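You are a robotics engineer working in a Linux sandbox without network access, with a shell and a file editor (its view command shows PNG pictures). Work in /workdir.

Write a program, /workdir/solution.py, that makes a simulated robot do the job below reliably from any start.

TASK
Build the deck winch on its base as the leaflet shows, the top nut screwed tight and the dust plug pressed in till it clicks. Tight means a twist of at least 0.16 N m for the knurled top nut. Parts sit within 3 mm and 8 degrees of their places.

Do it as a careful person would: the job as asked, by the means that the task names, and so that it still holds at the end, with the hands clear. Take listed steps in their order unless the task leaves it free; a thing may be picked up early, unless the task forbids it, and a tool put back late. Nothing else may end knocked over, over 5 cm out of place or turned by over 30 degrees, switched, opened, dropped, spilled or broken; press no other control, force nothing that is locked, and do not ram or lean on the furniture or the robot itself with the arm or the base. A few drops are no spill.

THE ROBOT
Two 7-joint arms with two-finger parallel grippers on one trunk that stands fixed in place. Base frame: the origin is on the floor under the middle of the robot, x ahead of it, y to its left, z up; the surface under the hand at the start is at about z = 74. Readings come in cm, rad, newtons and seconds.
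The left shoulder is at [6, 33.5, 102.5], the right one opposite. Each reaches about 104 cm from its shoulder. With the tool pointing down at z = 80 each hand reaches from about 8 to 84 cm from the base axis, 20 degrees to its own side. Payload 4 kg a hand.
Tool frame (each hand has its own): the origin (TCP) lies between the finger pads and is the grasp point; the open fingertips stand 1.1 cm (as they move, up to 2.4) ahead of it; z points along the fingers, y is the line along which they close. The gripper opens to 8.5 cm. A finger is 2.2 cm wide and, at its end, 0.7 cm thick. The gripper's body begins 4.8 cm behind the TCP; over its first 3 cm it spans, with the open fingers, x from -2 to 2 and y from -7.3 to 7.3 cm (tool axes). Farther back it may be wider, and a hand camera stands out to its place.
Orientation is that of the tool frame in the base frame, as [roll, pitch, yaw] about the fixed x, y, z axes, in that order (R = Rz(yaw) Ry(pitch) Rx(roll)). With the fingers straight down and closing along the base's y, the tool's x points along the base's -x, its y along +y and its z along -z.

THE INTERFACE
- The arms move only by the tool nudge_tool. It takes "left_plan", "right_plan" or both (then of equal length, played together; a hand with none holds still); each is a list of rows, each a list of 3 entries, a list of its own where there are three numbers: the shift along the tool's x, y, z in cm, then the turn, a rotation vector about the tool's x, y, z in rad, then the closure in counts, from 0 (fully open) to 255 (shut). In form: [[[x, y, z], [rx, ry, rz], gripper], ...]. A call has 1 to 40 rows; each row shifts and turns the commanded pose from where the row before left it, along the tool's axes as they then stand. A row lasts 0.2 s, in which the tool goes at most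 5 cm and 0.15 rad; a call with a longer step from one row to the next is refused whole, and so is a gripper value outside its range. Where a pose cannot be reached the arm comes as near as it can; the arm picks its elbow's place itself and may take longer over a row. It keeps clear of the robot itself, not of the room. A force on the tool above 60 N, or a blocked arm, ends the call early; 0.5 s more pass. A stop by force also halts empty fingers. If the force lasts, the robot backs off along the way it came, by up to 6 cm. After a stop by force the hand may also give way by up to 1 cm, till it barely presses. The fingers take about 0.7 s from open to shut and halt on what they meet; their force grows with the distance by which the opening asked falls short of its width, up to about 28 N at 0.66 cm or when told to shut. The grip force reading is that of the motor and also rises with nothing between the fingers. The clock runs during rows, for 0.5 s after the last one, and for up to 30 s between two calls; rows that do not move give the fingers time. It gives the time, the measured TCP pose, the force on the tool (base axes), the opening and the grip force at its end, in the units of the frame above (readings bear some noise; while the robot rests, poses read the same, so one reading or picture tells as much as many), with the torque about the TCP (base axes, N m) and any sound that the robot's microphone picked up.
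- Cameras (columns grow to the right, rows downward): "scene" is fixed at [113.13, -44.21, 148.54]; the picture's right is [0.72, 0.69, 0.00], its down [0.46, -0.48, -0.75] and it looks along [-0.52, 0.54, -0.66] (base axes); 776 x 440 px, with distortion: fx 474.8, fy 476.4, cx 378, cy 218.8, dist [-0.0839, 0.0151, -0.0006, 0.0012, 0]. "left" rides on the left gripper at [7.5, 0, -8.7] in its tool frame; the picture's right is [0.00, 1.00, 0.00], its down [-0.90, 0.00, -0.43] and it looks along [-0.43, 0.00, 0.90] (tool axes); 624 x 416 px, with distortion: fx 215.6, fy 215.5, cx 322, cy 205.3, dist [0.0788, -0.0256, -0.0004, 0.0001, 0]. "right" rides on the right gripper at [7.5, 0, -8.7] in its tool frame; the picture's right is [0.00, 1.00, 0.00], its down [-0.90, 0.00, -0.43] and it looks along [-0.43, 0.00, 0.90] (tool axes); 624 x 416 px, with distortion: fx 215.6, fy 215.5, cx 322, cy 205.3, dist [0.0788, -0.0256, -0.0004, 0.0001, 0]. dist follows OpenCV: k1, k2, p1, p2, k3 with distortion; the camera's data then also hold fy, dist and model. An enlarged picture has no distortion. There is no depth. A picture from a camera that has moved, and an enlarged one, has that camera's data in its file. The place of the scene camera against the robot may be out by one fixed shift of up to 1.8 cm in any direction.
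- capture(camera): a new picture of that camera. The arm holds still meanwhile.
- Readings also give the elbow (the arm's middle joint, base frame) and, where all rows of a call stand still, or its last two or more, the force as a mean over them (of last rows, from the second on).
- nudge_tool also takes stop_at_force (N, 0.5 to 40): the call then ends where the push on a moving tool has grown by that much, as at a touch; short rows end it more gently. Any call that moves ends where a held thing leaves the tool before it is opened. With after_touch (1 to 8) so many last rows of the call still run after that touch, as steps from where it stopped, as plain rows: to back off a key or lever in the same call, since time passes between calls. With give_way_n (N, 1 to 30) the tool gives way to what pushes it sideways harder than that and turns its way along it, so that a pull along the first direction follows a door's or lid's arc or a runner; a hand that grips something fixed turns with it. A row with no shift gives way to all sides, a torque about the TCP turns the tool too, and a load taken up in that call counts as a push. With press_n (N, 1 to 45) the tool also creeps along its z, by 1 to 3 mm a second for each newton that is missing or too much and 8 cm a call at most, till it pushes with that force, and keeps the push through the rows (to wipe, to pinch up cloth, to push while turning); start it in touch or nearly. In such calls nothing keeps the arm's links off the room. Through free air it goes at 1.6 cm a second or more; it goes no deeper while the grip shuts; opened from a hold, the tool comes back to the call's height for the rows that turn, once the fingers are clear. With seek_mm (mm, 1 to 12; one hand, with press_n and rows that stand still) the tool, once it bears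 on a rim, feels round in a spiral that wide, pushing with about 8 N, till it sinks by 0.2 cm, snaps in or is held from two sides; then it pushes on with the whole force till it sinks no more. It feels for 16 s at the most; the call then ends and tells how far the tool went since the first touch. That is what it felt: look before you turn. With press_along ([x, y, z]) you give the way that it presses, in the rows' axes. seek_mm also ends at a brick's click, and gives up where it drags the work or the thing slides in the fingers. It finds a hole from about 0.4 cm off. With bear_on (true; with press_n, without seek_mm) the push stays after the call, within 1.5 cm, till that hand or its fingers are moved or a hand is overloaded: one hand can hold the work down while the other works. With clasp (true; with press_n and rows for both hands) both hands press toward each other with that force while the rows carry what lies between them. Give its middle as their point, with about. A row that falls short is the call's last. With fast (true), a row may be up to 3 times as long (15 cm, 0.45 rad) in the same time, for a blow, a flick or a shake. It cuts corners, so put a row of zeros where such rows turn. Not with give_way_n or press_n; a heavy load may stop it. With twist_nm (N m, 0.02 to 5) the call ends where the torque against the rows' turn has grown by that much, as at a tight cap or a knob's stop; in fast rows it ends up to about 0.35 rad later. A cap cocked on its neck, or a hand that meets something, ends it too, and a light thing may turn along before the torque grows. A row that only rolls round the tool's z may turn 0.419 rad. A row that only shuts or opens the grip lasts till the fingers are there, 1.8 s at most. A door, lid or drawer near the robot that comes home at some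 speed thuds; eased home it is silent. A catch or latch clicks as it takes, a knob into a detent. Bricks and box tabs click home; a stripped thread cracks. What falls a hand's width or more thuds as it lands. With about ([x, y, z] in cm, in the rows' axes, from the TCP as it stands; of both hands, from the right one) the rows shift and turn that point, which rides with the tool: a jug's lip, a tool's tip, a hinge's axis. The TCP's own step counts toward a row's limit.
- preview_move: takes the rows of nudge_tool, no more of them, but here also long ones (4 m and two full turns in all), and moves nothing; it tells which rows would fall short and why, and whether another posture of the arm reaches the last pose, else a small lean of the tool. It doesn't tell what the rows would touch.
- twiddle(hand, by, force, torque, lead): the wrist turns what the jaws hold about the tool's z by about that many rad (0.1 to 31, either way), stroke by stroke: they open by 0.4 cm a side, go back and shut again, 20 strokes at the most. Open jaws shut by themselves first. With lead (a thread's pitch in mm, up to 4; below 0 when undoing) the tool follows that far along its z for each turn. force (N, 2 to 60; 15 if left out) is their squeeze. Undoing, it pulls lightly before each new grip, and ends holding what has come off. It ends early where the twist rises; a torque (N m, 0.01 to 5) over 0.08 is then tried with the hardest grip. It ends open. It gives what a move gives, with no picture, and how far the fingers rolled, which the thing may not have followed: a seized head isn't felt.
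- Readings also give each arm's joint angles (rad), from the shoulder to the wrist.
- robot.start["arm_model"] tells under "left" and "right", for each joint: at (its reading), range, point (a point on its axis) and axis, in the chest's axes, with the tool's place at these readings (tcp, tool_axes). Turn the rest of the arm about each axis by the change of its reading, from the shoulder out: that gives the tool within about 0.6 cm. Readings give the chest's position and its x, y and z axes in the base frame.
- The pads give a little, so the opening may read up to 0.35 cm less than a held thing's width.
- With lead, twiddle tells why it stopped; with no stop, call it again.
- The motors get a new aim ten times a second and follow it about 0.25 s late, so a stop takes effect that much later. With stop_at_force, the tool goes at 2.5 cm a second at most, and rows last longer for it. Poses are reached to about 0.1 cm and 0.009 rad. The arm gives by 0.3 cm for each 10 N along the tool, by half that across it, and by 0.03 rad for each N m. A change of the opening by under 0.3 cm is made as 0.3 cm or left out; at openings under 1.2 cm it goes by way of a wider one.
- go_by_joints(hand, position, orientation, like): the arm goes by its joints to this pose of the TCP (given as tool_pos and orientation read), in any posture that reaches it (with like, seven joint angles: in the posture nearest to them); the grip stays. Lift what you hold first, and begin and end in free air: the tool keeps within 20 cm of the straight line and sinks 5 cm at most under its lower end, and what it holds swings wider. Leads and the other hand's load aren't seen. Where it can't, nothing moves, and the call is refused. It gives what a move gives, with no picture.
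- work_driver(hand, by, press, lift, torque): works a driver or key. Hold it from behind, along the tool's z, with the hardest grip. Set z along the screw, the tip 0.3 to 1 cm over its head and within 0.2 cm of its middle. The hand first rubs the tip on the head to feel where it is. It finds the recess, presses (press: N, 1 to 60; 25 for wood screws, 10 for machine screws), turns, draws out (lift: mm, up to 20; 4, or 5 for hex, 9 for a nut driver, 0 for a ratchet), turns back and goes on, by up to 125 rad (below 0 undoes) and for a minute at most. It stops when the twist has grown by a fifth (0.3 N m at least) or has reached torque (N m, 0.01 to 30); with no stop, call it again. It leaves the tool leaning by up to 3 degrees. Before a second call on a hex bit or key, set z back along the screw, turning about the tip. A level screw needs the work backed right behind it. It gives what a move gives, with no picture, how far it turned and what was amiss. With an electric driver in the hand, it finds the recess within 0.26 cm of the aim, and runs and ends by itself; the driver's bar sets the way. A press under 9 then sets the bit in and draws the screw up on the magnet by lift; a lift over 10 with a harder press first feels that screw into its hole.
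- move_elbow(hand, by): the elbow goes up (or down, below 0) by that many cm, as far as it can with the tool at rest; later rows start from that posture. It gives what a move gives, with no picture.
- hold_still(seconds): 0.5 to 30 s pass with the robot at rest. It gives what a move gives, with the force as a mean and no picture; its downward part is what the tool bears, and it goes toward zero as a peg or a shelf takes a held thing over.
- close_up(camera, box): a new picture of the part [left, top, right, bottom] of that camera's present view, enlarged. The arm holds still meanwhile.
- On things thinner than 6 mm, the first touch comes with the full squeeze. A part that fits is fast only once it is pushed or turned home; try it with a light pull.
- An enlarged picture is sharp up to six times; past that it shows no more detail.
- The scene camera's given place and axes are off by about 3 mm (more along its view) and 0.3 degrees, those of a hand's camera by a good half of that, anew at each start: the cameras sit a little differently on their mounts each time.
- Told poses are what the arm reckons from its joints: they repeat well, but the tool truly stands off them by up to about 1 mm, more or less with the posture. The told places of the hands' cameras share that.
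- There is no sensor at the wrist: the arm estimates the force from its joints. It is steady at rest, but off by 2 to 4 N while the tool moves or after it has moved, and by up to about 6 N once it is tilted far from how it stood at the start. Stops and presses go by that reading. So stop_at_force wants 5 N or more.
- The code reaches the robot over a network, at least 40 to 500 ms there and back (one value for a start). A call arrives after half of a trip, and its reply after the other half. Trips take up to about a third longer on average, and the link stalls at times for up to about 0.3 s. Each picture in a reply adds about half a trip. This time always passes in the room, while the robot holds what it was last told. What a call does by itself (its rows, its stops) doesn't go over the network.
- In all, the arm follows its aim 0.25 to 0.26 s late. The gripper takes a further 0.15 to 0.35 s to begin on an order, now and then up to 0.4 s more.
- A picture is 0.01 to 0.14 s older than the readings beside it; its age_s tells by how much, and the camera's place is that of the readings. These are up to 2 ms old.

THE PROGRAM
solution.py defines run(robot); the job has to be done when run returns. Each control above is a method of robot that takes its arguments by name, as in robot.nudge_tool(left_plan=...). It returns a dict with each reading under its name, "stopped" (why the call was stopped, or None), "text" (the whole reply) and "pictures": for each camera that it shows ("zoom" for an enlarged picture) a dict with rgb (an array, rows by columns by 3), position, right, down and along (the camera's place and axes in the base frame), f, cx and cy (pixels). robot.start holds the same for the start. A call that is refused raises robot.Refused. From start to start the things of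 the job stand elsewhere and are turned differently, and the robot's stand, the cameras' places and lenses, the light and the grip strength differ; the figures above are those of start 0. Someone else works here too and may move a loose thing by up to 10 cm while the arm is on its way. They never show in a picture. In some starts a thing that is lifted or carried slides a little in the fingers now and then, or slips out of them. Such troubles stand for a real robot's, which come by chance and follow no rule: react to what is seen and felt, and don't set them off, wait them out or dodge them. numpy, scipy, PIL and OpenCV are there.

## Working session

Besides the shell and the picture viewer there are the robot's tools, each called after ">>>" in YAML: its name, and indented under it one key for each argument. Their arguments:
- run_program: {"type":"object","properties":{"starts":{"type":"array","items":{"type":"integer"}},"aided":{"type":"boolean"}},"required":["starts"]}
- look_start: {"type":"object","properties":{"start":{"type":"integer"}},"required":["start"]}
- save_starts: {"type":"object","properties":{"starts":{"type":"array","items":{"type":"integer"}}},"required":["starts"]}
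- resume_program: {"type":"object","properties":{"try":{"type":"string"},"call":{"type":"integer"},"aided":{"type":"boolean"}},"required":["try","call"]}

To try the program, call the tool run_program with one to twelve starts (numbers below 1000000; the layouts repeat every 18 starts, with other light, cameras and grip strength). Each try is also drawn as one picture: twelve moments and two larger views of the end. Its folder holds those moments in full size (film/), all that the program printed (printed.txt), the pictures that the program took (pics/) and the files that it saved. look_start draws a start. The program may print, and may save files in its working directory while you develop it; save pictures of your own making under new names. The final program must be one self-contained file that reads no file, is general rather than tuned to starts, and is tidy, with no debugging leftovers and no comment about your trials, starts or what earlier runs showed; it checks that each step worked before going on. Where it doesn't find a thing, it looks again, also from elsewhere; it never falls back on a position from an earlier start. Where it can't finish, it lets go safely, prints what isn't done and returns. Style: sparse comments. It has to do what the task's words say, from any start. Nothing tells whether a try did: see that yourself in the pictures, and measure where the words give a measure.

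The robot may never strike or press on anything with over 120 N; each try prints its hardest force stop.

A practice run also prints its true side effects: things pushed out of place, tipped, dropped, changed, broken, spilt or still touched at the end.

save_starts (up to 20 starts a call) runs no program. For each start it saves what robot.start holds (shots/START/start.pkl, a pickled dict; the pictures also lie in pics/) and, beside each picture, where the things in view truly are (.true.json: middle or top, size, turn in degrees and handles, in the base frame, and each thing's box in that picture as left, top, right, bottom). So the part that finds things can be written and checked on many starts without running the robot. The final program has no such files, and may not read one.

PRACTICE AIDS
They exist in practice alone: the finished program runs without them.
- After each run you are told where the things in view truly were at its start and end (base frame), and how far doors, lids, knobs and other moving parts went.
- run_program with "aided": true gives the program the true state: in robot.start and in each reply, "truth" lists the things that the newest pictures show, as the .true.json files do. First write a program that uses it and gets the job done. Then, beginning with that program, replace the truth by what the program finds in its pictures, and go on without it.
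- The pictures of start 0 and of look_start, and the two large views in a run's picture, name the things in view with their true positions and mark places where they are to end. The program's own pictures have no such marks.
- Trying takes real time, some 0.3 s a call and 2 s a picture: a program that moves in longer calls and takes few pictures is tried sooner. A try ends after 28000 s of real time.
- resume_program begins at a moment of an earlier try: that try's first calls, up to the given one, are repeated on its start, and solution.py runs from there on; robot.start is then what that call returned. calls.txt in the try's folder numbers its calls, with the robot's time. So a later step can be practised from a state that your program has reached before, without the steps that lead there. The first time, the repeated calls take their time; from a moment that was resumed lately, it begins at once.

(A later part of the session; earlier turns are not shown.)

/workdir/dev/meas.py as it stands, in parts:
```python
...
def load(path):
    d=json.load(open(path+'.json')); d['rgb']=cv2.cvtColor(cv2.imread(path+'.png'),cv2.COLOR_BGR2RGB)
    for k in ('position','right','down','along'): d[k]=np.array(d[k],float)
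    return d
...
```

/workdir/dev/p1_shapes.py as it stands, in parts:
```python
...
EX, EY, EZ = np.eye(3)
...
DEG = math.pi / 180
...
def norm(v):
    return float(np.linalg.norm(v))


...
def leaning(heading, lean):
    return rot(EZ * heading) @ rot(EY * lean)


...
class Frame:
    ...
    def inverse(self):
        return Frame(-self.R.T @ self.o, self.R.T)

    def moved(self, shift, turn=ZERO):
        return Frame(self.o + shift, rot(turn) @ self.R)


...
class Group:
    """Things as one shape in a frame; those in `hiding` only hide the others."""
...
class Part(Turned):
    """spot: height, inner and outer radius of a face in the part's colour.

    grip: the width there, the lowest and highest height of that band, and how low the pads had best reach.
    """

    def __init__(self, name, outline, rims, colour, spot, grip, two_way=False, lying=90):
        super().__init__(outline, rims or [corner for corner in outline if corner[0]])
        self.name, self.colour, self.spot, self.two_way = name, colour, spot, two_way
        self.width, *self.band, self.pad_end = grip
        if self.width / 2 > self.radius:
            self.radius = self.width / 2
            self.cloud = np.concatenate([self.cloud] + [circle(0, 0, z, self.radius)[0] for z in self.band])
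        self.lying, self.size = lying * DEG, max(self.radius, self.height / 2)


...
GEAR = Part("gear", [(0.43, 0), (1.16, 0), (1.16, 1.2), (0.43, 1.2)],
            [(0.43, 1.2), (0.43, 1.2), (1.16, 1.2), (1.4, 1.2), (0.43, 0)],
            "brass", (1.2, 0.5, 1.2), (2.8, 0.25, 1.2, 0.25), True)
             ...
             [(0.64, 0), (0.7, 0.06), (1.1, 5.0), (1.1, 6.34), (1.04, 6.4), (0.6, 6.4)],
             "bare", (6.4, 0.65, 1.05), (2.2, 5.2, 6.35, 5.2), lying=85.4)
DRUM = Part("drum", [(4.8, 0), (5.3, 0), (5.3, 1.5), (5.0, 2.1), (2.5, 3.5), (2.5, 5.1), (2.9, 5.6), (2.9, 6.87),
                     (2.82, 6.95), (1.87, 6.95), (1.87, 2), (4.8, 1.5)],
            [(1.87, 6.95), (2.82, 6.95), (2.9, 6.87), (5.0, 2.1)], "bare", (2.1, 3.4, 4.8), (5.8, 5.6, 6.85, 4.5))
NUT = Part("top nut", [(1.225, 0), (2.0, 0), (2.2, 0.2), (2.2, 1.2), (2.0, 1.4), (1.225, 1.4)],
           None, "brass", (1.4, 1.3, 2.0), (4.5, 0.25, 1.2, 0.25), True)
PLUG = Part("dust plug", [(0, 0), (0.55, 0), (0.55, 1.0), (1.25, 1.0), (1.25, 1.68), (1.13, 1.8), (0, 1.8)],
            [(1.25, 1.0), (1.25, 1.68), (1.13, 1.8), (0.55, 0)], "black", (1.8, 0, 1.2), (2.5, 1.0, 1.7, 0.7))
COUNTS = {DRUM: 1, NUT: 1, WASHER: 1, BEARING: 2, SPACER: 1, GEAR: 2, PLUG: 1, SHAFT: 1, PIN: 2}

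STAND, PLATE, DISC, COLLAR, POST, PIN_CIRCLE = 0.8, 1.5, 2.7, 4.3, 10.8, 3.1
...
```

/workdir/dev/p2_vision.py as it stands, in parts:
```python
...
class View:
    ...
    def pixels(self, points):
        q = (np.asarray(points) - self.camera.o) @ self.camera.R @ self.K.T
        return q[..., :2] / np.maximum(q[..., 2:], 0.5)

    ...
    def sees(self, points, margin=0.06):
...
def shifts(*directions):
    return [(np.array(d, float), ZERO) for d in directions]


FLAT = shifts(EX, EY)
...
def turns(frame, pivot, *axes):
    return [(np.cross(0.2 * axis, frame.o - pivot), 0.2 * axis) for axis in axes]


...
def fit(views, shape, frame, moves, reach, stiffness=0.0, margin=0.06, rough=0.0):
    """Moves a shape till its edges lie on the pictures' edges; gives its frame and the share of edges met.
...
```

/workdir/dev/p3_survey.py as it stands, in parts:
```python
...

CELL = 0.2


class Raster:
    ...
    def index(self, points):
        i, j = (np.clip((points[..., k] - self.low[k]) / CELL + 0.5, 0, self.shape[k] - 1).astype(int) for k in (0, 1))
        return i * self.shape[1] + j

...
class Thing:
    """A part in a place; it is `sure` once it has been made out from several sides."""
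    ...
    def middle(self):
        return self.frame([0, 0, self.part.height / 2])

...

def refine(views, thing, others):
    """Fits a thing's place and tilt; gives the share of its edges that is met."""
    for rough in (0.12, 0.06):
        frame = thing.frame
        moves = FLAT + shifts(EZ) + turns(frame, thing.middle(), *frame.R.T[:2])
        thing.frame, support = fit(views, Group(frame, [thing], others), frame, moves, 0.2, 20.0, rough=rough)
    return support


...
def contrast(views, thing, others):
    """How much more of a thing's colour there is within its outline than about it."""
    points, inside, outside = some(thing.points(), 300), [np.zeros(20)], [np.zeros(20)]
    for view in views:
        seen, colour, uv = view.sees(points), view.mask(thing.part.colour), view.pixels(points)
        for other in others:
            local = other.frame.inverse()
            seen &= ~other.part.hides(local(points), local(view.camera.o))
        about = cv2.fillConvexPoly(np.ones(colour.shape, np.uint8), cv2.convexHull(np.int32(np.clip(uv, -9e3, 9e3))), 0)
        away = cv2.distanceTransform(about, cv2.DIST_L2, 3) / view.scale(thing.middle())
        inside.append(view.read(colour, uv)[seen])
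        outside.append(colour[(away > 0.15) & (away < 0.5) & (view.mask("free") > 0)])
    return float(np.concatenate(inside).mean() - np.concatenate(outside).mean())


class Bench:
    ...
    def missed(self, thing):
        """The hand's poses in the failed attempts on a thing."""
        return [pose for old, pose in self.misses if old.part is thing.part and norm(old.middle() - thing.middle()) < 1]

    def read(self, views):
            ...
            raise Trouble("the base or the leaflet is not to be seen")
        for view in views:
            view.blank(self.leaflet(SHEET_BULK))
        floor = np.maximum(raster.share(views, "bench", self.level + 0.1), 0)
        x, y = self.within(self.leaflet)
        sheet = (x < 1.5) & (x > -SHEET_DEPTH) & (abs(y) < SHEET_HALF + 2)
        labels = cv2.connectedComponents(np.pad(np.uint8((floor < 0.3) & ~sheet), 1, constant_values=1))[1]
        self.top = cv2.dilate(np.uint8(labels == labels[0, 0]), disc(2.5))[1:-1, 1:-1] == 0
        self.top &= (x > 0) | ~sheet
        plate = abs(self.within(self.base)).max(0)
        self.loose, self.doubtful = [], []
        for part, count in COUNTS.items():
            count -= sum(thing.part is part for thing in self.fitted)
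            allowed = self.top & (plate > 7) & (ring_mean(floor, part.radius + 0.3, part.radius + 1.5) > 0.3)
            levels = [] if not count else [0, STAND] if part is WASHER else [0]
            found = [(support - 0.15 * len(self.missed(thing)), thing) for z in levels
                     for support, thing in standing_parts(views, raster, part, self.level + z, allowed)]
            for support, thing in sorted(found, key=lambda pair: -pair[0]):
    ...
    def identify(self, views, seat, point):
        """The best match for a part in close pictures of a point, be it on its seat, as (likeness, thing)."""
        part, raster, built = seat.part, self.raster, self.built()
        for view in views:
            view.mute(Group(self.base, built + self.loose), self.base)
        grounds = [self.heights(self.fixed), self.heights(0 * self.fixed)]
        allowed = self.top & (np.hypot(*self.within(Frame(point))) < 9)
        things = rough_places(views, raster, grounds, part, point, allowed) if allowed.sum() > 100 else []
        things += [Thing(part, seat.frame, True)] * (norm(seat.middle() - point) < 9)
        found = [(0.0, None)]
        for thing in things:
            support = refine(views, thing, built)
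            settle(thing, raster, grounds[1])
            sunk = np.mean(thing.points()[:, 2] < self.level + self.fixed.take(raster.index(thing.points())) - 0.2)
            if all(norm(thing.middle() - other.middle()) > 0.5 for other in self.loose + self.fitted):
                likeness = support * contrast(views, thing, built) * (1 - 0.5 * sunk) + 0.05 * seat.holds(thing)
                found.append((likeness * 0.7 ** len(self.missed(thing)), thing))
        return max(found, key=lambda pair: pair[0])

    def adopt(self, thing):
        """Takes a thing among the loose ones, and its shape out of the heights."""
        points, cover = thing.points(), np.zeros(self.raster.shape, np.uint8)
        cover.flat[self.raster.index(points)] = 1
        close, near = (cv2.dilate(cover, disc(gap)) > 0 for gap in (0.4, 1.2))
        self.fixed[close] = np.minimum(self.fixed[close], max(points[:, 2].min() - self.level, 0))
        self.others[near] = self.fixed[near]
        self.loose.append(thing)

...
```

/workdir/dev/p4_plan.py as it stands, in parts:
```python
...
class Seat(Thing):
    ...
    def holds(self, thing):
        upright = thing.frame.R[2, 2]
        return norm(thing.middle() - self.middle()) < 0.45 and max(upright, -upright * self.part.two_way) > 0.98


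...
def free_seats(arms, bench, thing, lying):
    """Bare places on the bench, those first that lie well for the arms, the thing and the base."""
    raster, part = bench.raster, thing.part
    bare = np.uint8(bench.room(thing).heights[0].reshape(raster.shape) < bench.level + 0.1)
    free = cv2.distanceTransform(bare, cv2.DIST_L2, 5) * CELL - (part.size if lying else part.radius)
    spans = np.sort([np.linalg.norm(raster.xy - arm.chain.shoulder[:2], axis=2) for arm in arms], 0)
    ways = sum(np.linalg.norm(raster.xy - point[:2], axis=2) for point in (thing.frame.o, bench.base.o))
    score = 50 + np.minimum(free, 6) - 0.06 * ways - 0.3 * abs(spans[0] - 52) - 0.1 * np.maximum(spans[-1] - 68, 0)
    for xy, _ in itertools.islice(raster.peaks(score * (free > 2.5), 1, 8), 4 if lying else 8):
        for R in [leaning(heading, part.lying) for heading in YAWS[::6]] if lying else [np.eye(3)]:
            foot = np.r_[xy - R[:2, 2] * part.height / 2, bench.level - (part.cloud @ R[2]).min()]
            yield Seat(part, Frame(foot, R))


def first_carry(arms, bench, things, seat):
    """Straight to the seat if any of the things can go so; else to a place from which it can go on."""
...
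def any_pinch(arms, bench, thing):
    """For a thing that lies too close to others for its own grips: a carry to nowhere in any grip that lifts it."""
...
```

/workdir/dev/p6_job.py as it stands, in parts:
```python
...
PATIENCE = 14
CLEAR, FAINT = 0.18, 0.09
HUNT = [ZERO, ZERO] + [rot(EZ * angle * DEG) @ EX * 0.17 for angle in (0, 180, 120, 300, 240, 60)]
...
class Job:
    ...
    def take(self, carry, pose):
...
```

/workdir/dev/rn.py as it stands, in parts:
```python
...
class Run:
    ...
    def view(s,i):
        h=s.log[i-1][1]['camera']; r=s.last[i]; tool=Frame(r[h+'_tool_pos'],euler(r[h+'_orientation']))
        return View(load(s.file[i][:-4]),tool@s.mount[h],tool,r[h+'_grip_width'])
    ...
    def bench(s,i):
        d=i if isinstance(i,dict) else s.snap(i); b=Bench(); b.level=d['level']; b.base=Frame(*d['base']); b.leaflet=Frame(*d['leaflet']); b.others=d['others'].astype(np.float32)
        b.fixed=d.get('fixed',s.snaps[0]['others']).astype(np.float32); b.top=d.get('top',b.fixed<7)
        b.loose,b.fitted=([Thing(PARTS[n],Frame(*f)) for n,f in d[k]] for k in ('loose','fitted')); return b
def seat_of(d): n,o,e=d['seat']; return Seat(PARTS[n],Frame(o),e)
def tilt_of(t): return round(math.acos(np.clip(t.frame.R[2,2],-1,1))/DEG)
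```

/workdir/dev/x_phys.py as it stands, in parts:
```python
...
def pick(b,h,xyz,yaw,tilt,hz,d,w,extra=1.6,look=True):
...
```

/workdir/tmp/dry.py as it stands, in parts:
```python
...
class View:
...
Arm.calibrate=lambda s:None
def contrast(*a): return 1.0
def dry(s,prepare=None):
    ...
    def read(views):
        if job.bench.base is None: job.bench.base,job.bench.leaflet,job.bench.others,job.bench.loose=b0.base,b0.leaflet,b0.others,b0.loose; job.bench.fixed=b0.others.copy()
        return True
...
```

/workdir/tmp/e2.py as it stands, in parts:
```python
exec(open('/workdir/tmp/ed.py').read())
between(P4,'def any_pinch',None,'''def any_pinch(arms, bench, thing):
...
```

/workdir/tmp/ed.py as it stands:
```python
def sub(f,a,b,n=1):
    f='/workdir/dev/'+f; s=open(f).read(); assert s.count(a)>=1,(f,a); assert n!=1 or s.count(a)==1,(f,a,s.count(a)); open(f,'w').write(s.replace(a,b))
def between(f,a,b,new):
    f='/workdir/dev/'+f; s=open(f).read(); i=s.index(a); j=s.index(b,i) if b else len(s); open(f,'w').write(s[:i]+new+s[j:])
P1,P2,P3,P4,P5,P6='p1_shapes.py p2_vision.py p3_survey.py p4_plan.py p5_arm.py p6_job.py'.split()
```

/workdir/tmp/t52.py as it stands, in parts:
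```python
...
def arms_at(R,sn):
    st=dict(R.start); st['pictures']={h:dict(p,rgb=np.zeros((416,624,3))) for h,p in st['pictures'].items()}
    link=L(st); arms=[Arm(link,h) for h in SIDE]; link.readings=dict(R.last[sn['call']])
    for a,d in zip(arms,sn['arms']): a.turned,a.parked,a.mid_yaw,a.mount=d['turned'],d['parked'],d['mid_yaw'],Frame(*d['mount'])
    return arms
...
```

```bash
cd /workdir; cat > tmp/e3.py <<'E'
exec(open('/workdir/tmp/ed.py').read())
sub(P1,'''    grip: the width there, the lowest and highest height of that band, and how low the pads had best reach.
''','''    grip: the width there, the lowest and highest height of that band, and how low the pads had best reach.
    lying: the leans at which it rests when it has fallen over.
''')
sub(P1,"two_way=False, lying=90):","two_way=False, lying=(90,)):")
sub(P1,"self.lying, self.size = lying * DEG,","self.lying, self.size = [lean * DEG for lean in lying],")
sub(P1,"lying=85.4)","lying=(85.4,))")
sub(P1,'''(5.0, 2.1)], "bare", (2.1, 3.4, 4.8), (5.8, 5.6, 6.85, 4.5))''','''(5.0, 2.1)],
            "bare", (2.1, 3.4, 4.8), (5.8, 5.6, 6.85, 4.5), lying=(114,))''')
sub(P1,'''(0.55, 0)], "black", (1.8, 0, 1.2), (2.5, 1.0, 1.7, 0.7))''','''(0.55, 0)],
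            "black", (1.8, 0, 1.2), (2.5, 1.0, 1.7, 0.7), lying=(50, 90))''')
sub(P4,"leaning(heading, part.lying)","leaning(heading, part.lying[0])")
between(P3,'def refine(','def contrast(','''def refine(views, thing, others, ground, raster):
    """Fits a thing's place and tilt and lets it down; gives the share of its edges that is met."""
    for rough in (0.12, 0.06):
        frame = thing.frame
        moves = FLAT + shifts(EZ) + turns(frame, thing.middle(), *frame.R.T[:2])
        thing.frame, support = fit(views, Group(frame, [thing], others), frame, moves, 0.2, 20.0, rough=rough)
    gap = (thing.points()[:, 2] - ground.take(raster.index(thing.points()))).min()
    thing.frame = thing.frame.moved(-EZ * gap * (abs(gap) < 0.35))
    return support


def at_rest(views, thing, others, grounds, raster):
    """A thing fitted anew in the attitudes near its own in which it rests on level ground, as (support, thing)."""
    part, (x, y, z) = thing.part, thing.frame.R[:, 2]
    for lean in (0, *part.lying, math.pi):
        R = leaning(math.atan2(y, x), lean)
        laid = Thing(part, Frame(thing.middle() - R[:, 2] * part.height / 2, R), True)
        points = laid.points()
        low = points[points[:, 2] < points[:, 2].min() + 0.05]
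        rise = min((np.median(ground.take(raster.index(low))) - low[:, 2].min() for ground in grounds), key=abs)
        if R[:, 2] @ [x, y, z] > 0.82 and abs(rise) < 0.9:
            frame = laid.frame = laid.frame.moved(EZ * rise)
            moves = FLAT + turns(frame, laid.middle(), EZ)
            laid.frame, support = fit(views, Group(frame, [laid], others), frame, moves, 0.3, 20.0, rough=0.06)
            yield support, laid


def toothed(view, gear):
    """How plainly a picture shows a gear's 14 teeth, from 0 to 1."""
    angles = np.arange(112) * math.pi / 56
    face = GEAR.height * (gear.frame.inverse()(view.camera.o)[2] > 0)
    points = gear.frame(np.c_[1.28 * np.cos(angles), 1.28 * np.sin(angles), face + 0 * angles])
    light = np.log(view.read(view.rgb, view.pixels(points)).sum(1) + 30) * view.sees(points)
    return abs(np.mean(np.tanh(8 * (light - np.roll(light, 4))) * np.exp(14j * angles))) * math.pi / 2


''')
sub(P3,'''    """How much more of a thing's colour there is within its outline than about it."""''','''    """How much more of a thing's colour there is within its outline than about it; teeth count the same."""''')
sub(P3,'''    return float(np.concatenate(inside).mean() - np.concatenate(outside).mean())
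''','''    teeth = [toothed(view, thing) - 0.2 for view in views if thing.part is GEAR]
    return max([np.concatenate(inside).mean() - np.concatenate(outside).mean()] + teeth)
''')
between(P3,'''        found = [(0.0, None)]
        for thing in things:''','    def adopt','''        fits = []
        for thing in things:
            fits.append((refine(views, thing, built, grounds[1], raster), thing, 0.7))
            fits += [(*found, 1.0) for found in at_rest(views, thing, built, grounds, raster)]
        known = self.loose + [thing for thing in self.fitted if thing.part is part]
        perch, found = (self.fixed > 0.3) | (grounds[1] > self.level + COLLAR + 0.2), [(0.0, None)]
        for support, thing, chance in fits:
            if all(norm(thing.middle() - other.middle()) > 0.5 for other in known):
                likeness = support * contrast(views, thing, built)
                if seat.holds(thing):
                    likeness = max(likeness + 0.05, support - 0.14)
                else:
                    likeness *= chance * (1 - 0.4 * perch.take(raster.index(thing.points())).mean())
                found.append((likeness * 0.7 ** len(self.missed(thing)), thing))
        return max(found, key=lambda pair: pair[0])

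''')
sub(P3,"        self.top &= (x > 0) | ~sheet\n","        self.top &= ((x > 0) | ~sheet) & (np.linalg.norm(abs(raster.xy) - SHOULDER, axis=2) < REACH)\n")
sub(P3,"CELL = 0.2\n","CELL = 0.2\nSHOULDER, REACH = (6, 33.5), 90\n")
sub(P6,"CLEAR, FAINT = 0.18, 0.09","CLEAR, FAINT = 0.15, 0.08")
E
python3 tmp/e3.py
cat > tmp/t84.py <<'E'
"""identify + plan on recorded identify calls: run:call"""
exec(open('/workdir/tmp/t52.py').read().split("if __name__")[0])
I=pickle.load(open('tmp/idents2.pkl','rb'))
def desc(c,seat): return None if c is None else f"{c.arm.name[0]} c{c.cost:.1f} w{c.grip.width} off {c.grip.offset.round(2)} tilt {c.grip.tilt/DEG:.0f} pick {c.pick[:3].round(2)} {(c.pick[3:]/DEG).round()} {'direct' if c.seat is seat else 'PINCH' if c.seat is None else 'relay %s %d put %s'%(c.seat.frame.o.round(),tilt_of(c.seat),(c.put[3:]/DEG).round())}"
def prep(a):
    run,call=a.split(':'); run='026_start'+run if '_' not in run else run; R=Run(run)
    o=[o for o in I if o['run']==run and o['call']==int(call)][0]; sn=R.snaps[o['k']]; b=R.bench(sn); seat=seat_of(sn)
    like,t=b.identify([R.view(c) for c in sn['views']],seat,sn['point']); b.adopt(t)
    print(a,round(like,2),t.middle().round(2),tilt_of(t),[(x['centre'],x['tilt']) for x in o['true']]); return R,sn,b,seat,t
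if __name__=='__main__':
  for a in sys.argv[1:]:
    R,sn,b,seat,t=prep(a)
    if seat.holds(t): print('   holds'); continue
    arms=arms_at(R,sn); t0=time.time(); c=first_carry(arms,b,[t],seat); t1=time.time(); c=c or any_pinch(arms,b,t)
    print('   ',desc(c,seat),round(t1-t0),round(time.time()-t1),flush=True)
E
export OMP_NUM_THREADS=1; (python3 tmp/t84.py 51:191 51:214 53:79 53:121 58:80 50:423 50:448 55:326 > tmp/o0.txt 2>&1 &) ; python3 tmp/t84.py 48:79 48:172 57:144 57:226 58:173 58:182 55:1639 57:1158 50:760 52:587 52:708; sleep 20; cat tmp/o0.txt
```

```text
48:79 0.22 [49.56 -3.61 74.48] 90 [([49.3, -3.6, 74.4], 90)]
    None 5 0
48:172 0.19 [49.51 -3.58 74.48] 90 [([49.3, -3.6, 74.4], 90)]
    None 5 0
57:144 0.12 [54.58 -8.79 74.47] 90 [([54.3, -8.8, 74.4], 90)]
    None 5 0
57:226 0.16 [54.59 -8.78 74.47] 90 [([54.3, -8.8, 74.4], 90)]
    None 6 0
58:173 0.17 [53.27  5.17 74.44] 90 [([53.1, 5.2, 74.4], 90)]
    None 5 0
58:182 0.19 [53.17  5.17 74.44] 90 [([53.1, 5.2, 74.4], 90)]
    None 6 0
55:1639 0.17 [57.08 -7.03 83.01] 1 [([57.0, -7.0, 83.0], 0)]
   holds
57:1158 0.22 [ 62.06 -11.99  83.05] 0 [([62.0, -12.0, 83.0], 0)]
   holds
50:760 0.22 [67.99 15.26 77.34] 0 [([68.0, 15.1, 77.3], 0)]
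   holds
52:587 0.19 [50.88 23.65 78.42] 122 [([50.8, 23.6, 78.2], 122)]
    l c6.3 w5.8 off [0.81 0.   5.18] tilt 105 pick [52.22 22.34 78.19] [136. -17.] relay [53. 14. 80.] 114 put [90. -9.] 4 0
52:708 0.15 [48.14 19.06 78.12] 114 [([48.1, 19.0, 78.0], 114)]
    l c1.9 w5.8 off [0.91 0.   5.7 ] tilt 120 pick [50.51 18.72 78.05] [172.   6.] relay [53.  7. 80.] 114 put [270.   6.] 7 0
51:191 0.19 [ 66.68 -12.89  74.43] 90 [([66.7, -13.0, 74.4], 90)]
    r c3.7 w0.8 off [2.25 0.   1.8 ] tilt 90 pick [ 67.21 -12.76  76.68] [-166.   -0.] relay [60. -2. 74.] 90 put [-180.    0.] 5 0
51:214 0.21 [ 57.91 -30.75  74.43] 90 [([57.9, -30.7, 74.4], 90)]
    r c12.3 w0.8 off [2.18 0.   2.35] tilt 60 pick [ 58.98 -30.48  76.61] [-166.  -30.] relay [ 50. -31.  74.] 0 put [-105.   60.] 2 0
53:79 0.17 [49.61  5.85 74.44] 90 [([49.6, 5.9, 74.4], 90)]
    l c-7.0 w2.5 off [ 0.74 -0.    2.54] tilt 0 pick [49.29  5.19 76.58] [244.   0.] PINCH 5 0
53:121 0.18 [36.1  -8.71 74.44] 90 [([36.2, -8.5, 74.4], 90)]
    r c15.9 w0.8 off [-1.82  0.    3.42] tilt -36 pick [38.   -9.77 76.26] [-29.  54.] direct 0 0
58:80 0.18 [67.24 -8.89 75.94] 90 [([67.5, -8.7, 75.9], 90)]
    r c-4.0 w2.5 off [-0.73 -0.    2.48] tilt 0 pick [67.9  -8.55 78.02] [-153.    0.] PINCH 6 0
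50:423 0.21 [64.63 -2.34 74.44] 90 [([64.8, -2.3, 74.4], 90)]
    r c11.5 w0.8 off [-1.82  0.    2.82] tilt -36 pick [64.33 -3.88 76.26] [-101.   54.] relay [59. -5. 74.] 0 put [-60. -36.] 3 0
50:448 0.17 [51.73 -9.4  74.44] 90 [([51.9, -9.5, 74.4], 90)]
    l c15.5 w0.8 off [-1.82  0.    3.42] tilt -36 pick [52.16 -7.27 76.26] [78. 54.] direct 0 0
55:326 0.16 [36.74 -8.23 74.44] 90 [([36.6, -8.2, 74.4], 90)]
    l c16.4 w0.8 off [-1.82  0.    3.42] tilt -36 pick [37.82 -6.35 76.26] [60. 54.] direct 0 0
```

```bash
cd /workdir && ls && wc -l dev/p*.py && cat dev/p1_shapes.py
```

```text
bak
dev
pics
runs
shots
solution.py
start0
tmp
  257 dev/p1_shapes.py
  180 dev/p2_vision.py
  387 dev/p3_survey.py
  364 dev/p4_plan.py
  192 dev/p5_arm.py
  399 dev/p6_job.py
 1779 total
"""Builds the deck winch as its leaflet shows. Lengths in cm, angles in rad."""
import collections
import functools
import itertools
import math

import cv2
import numpy as np

EX, EY, EZ = np.eye(3)
ZERO = np.zeros(3)
DOWN = np.diag([-1.0, 1.0, -1.0])
DEG = math.pi / 180
SIDE = {"left": 1, "right": -1}


class Trouble(Exception):
    """Something went wrong that another attempt may mend; the weight is what it takes of the patience."""

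    def __init__(self, what, weight=1, where=None):
        super().__init__(what)
        self.weight, self.where = weight, where


class GiveUp(Exception):
    """The job cannot be finished."""


def norm(v):
    return float(np.linalg.norm(v))


def rot(vector):
    return cv2.Rodrigues(np.asarray(vector, float))[0]


def rotvec(R):
    v = np.array([R[2, 1] - R[1, 2], R[0, 2] - R[2, 0], R[1, 0] - R[0, 1]]) / 2
    return v * math.atan2(norm(v), (np.trace(R) - 1) / 2) / max(norm(v), 1e-12)


def attitude(yaw, tilt):
    """Tool axes with the jaws' line level; a positive tilt lifts the camera's side."""
    return rot(EZ * yaw) @ DOWN @ rot(EY * tilt)


def leaning(heading, lean):
    return rot(EZ * heading) @ rot(EY * lean)


def wrap(angle):
    return (angle + math.pi) % (2 * math.pi) - math.pi


class Frame:
    def __init__(self, o, R=np.eye(3)):
        self.o, self.R = np.array(o, float), R

    def __call__(self, points):
        return np.asarray(points, float) @ self.R.T + self.o

    def __matmul__(self, other):
        return Frame(self(other.o), self.R @ other.R)

    def inverse(self):
        return Frame(-self.R.T @ self.o, self.R.T)

    def moved(self, shift, turn=ZERO):
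        return Frame(self.o + shift, rot(turn) @ self.R)


def tool_frame(pose):
    """A pose is (x, y, z, yaw, tilt)."""
    return Frame(pose[:3], attitude(*pose[3:]))


def circle(x, y, z, r, gap=0.09):
    """Points on a level circle, and the tangents there."""
    a = np.linspace(0, 2 * math.pi, int(np.clip(2 * math.pi * r / gap, 24, 120)), endpoint=False)
    return (np.c_[x + r * np.cos(a), y + r * np.sin(a), z + 0 * a], np.c_[-np.sin(a), np.cos(a), 0 * a])


def line(a, b, n):
    a, b = np.array(a, float), np.array(b, float)
    return a + np.linspace(0.06, 0.94, n)[:, None] * (b - a), np.tile((b - a) / norm(b - a), (n, 1))


def joined(edges):
    return np.concatenate([e[0] for e in edges]), np.concatenate([e[1] for e in edges])


class Turned:
    """A turned shape: its outline as (radius, height) and the rims that show as edges."""
    RES = 0.02

    def __init__(self, outline, rims, extra=()):
        self.outline = np.array(outline, float)
        self.radius, self.height = self.outline.max(0)
        self.rims = joined([circle(0, 0, z, r) for r, z in rims] + list(extra))
        body = np.zeros((int(self.height / self.RES) + 8, int(self.radius / self.RES) + 8), np.uint8)
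        both = np.where(self.outline[:, :1] == 0, self.outline - [1, 0], self.outline)
        cv2.fillPoly(body, [np.round(both / self.RES + [0, 3]).astype(np.int32)], 1)
        self.body = cv2.erode(body, np.ones((5, 5), np.uint8))
        skin = [np.linspace(a, b, int(norm(b - a) / 0.15) + 2) for a, b in zip(self.outline, np.roll(self.outline, 1, 0))]
        self.cloud = np.concatenate([circle(0, 0, z, r, 0.15)[0] for r, z in np.concatenate(skin)])

    def hides(self, points, eye):
        rays, size = eye - points, math.hypot(2 * self.radius, self.height)
        rays /= np.linalg.norm(rays, axis=1, keepdims=True)
        nearest = np.maximum(((EZ * self.height / 2 - points) * rays).sum(1) - size / 2, 0)
        steps = nearest[:, None] + np.linspace(0.25, 1, 60) ** 3 * size
        q = points[:, None] + rays[:, None] * steps[..., None]
        i = np.clip(q[..., 2] / self.RES + 3.5, 0, self.body.shape[0] - 1).astype(int)
        j = np.minimum(np.hypot(q[..., 0], q[..., 1]) / self.RES + 0.5, self.body.shape[1] - 1).astype(int)
        return self.body[i, j].any(1)

    def edges(self, eye):
        edges, far = [self.rims], math.hypot(eye[0], eye[1])
        for (r, z0), (r1, z1) in zip(self.outline, self.outline[1:]):
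            if r == r1 and z1 - z0 > 0.6 and 0 < r < far:
                for s in (-1, 1):
                    a = math.atan2(eye[1], eye[0]) + s * math.acos(r / far)
                    x, y = r * math.cos(a), r * math.sin(a)
                    edges.append(line((x, y, z0), (x, y, z1), int(min(z1 - z0, 3) * 7 * far / norm(eye)) + 2))
        points, tangents = joined(edges)
        seen = ~self.hides(points, eye)
        return points[seen], tangents[seen]


class Wires:
    def __init__(self, edges):
        self.all = joined(edges)

    def edges(self, eye):
        return self.all


class Group:
    """Things as one shape in a frame; those in `hiding` only hide the others."""

    def __init__(self, frame, shown, hiding=()):
        self.shown, self.hiding = ([(t.part, frame.inverse() @ t.frame) for t in some] for some in (shown, hiding))

    def edges(self, eye):
        edges = []
        for shape, frame in self.shown:
            points, tangents = shape.edges(frame.inverse()(eye))
            points, tangents = frame(points), tangents @ frame.R.T
            for other, place in self.shown + self.hiding:
                if place is not frame:
                    seen = ~other.hides(place.inverse()(points), place.inverse()(eye))
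                    points, tangents = points[seen], tangents[seen]
            edges.append((points, tangents))
        return joined(edges)


class Part(Turned):
    """spot: height, inner and outer radius of a face in the part's colour.

    grip: the width there, the lowest and highest height of that band, and how low the pads had best reach.
    lying: the leans at which it rests when it has fallen over.
    """

    def __init__(self, name, outline, rims, colour, spot, grip, two_way=False, lying=(90,)):
        super().__init__(outline, rims or [corner for corner in outline if corner[0]])
        self.name, self.colour, self.spot, self.two_way = name, colour, spot, two_way
        self.width, *self.band, self.pad_end = grip
        if self.width / 2 > self.radius:
            self.radius = self.width / 2
            self.cloud = np.concatenate([self.cloud] + [circle(0, 0, z, self.radius)[0] for z in self.band])
        self.lying, self.size = [lean * DEG for lean in lying], max(self.radius, self.height / 2)


def ring(bore, radius, height, bevel):
    half = [(bore, bevel), (bore + bevel, 0), (radius - bevel, 0), (radius, bevel)]
    return half + [(r, height - z) for r, z in half[::-1]]


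PIN = Part("gear pin", [(0, 0), (0.3, 0), (0.4, 0.1), (0.4, 2.4), (0.3, 2.5), (0, 2.5)],
           None, "bare", (2.5, 0, 0.33), (0.8, 1.2, 2.4, 1.2), True)
GEAR = Part("gear", [(0.43, 0), (1.16, 0), (1.16, 1.2), (0.43, 1.2)],
            [(0.43, 1.2), (0.43, 1.2), (1.16, 1.2), (1.4, 1.2), (0.43, 0)],
            "brass", (1.2, 0.5, 1.2), (2.8, 0.25, 1.2, 0.25), True)
WASHER = Part("thrust washer", ring(1.25, 2.2, 0.4, 0.08), None,
              "red", (0.4, 1.3, 2.15), (4.4, 0.04, 0.36, -0.33), True)
BEARING = Part("roller bearing", ring(1.25, 1.8, 1.8, 0.12), None,
               "black", (1.8, 1.3, 1.75), (3.6, 0.35, 1.7, 0.35), True)
SPACER = Part("bearing spacer", ring(1.25, 1.75, 1.2, 0.08), None,
              "white", (1.2, 1.3, 1.7), (3.5, 0.25, 1.15, 0.25), True)
SHAFT = Part("drive shaft", [(0, 0), (0.7, 0), (0.7, 5.0), (1.1, 5.0), (1.1, 6.4), (0.6, 6.4), (0.6, 5.4), (0, 5.4)],
             [(0.64, 0), (0.7, 0.06), (1.1, 5.0), (1.1, 6.34), (1.04, 6.4), (0.6, 6.4)],
             "bare", (6.4, 0.65, 1.05), (2.2, 5.2, 6.35, 5.2), lying=(85.4,))
DRUM = Part("drum", [(4.8, 0), (5.3, 0), (5.3, 1.5), (5.0, 2.1), (2.5, 3.5), (2.5, 5.1), (2.9, 5.6), (2.9, 6.87),
                     (2.82, 6.95), (1.87, 6.95), (1.87, 2), (4.8, 1.5)],
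            [(1.87, 6.95), (2.82, 6.95), (2.9, 6.87), (5.0, 2.1)],
            "bare", (2.1, 3.4, 4.8), (5.8, 5.6, 6.85, 4.5), lying=(114,))
NUT = Part("top nut", [(1.225, 0), (2.0, 0), (2.2, 0.2), (2.2, 1.2), (2.0, 1.4), (1.225, 1.4)],
           None, "brass", (1.4, 1.3, 2.0), (4.5, 0.25, 1.2, 0.25), True)
PLUG = Part("dust plug", [(0, 0), (0.55, 0), (0.55, 1.0), (1.25, 1.0), (1.25, 1.68), (1.13, 1.8), (0, 1.8)],
            [(1.25, 1.0), (1.25, 1.68), (1.13, 1.8), (0.55, 0)],
            "black", (1.8, 0, 1.2), (2.5, 1.0, 1.7, 0.7), lying=(50, 90))
COUNTS = {DRUM: 1, NUT: 1, WASHER: 1, BEARING: 2, SPACER: 1, GEAR: 2, PLUG: 1, SHAFT: 1, PIN: 2}

STAND, PLATE, DISC, COLLAR, POST, PIN_CIRCLE = 0.8, 1.5, 2.7, 4.3, 10.8, 3.1
SIGNS = list(itertools.product((-1, 1), repeat=2))
BASE = Turned(
    [(0, 0), (5.5, 0), (5.5, DISC - 0.2), (5.3, DISC), (1.6, DISC), (1.6, COLLAR), (1.2, COLLAR), (1.2, POST - 0.12),
     (1.08, POST), (0, POST)], [(5.3, DISC), (1.08, POST), (0.82, POST)],
    [circle(x * a, y * b, z + 0.03, r) for x, y in SIGNS for a, b, z in ((3.6, 2.6, DISC), (5.8, 5.8, PLATE))
     for r in (0.175, 0.38)] + [circle(0, y * PIN_CIRCLE, DISC, 0.43, 0.05) for y in (-1, 1)])

# The leaflet's frame lies mid-way along its foot, with x pointing to the reader.
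SHEET_HALF, SHEET_RUN, SHEET_TOP, SHEET_DEPTH = 21.0, 13.6, 26.5, 19.3
SHEET = Wires([line((0, -SHEET_HALF, 0.1), (0, SHEET_HALF, 0.1), 60),
               line((-SHEET_RUN, -SHEET_HALF, SHEET_TOP), (-SHEET_RUN, SHEET_HALF, SHEET_TOP), 20)]
              + [line((0, y, 0.1), (-SHEET_RUN, y, SHEET_TOP), 40) for y in (-SHEET_HALF, SHEET_HALF)])
SHEET_BULK = np.array([(x + (-SHEET_RUN - x) * k, y, (SHEET_TOP + 1) * k) for x in (0.7, -SHEET_DEPTH - 1)
                       for k in np.linspace(0, 1, 12) for y in np.linspace(-SHEET_HALF - 1, SHEET_HALF + 1, 18)])

OPEN, SHUT = 8.53, -0.1


def tip_ahead(width):
    """How far the fingertips stand ahead of the TCP at an opening."""
    return math.sqrt(5.75 ** 2 - (3.7 - (OPEN - width) / 2) ** 2) - 3.3


def bite(x, depth):
    """How far, up to half a cm, a point behind the fingertips lies inside the pads' faces; their corners are round."""
    return 0.5 - np.hypot(np.maximum(abs(x) - 0.6, 0), np.maximum(0.5 - depth, 0))


def hand_boxes(width):
    """The hand as (low, high) corners in the tool frame; the pads come first."""
    h, t = width / 2, tip_ahead(width)
    finger = [(1.1, h, h + 0.7, t - 3.75, t), (0.85, h + 0.7, h + 1.4, t - 3.75, t - 0.7),
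              (1.4, h + 0.1, h + 2.0, t - 5.2, t - 3.6), (1.4, h + 1.4, h + 3.2, t - 10, t - 4.1)]
    for k in (0.2, 0.5, 0.8):
        y, z = (h + 0.75) * (1 - k) + 1.32 * k, (t - 4.44) * (1 - k) - 7.75 * k
        finger.append((1.95, y - 0.75, y + 0.9, z - 0.9, z + 0.9))
    boxes = [((-x, min(s * y0, s * y1), z0), (x, max(s * y0, s * y1), z1))
             for x, y0, y1, z0, z1 in finger for s in (-1, 1)]
    boxes += [((-2, -4.4, -9), (2, 4.4, -6.1)), ((-3.2, -2, -9), (3.2, 2, -6.9)), ((-3.8, -4.3, -22), (3.8, 4.3, -8.6)),
              ((-5.3, -1.6, -12.3), (-2.9, 1.6, -8.4)), ((3, -4.6, -16), (7.7, 4.6, -13.3)),
              ((3, -1.3, -12.5), (9.8, 1.3, -8.2))]
    return np.array(boxes, float)


def pad_edges(width):
    h, t, edges = width / 2, tip_ahead(width), []
    for s in (-1, 1):
        edges += [line((-1.1, s * h, t - 0.7), (-1.1, s * h, t - 3.7), 25),
                  line((-0.55, s * h, t), (0.55, s * h, t), 12),
                  line((0.97, s * (h + 0.1), t - 0.14), (0.97, s * (h + 0.6), t - 0.14), 25),
                  line((1.1, s * (h + 0.7), t - 0.5), (1.1, s * (h + 0.7), t - 3.7), 20),
                  line((1.1, s * (h + 0.2), t - 3.75), (1.1, s * (h + 0.7), t - 3.75), 15)]
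    return Wires(edges)
```

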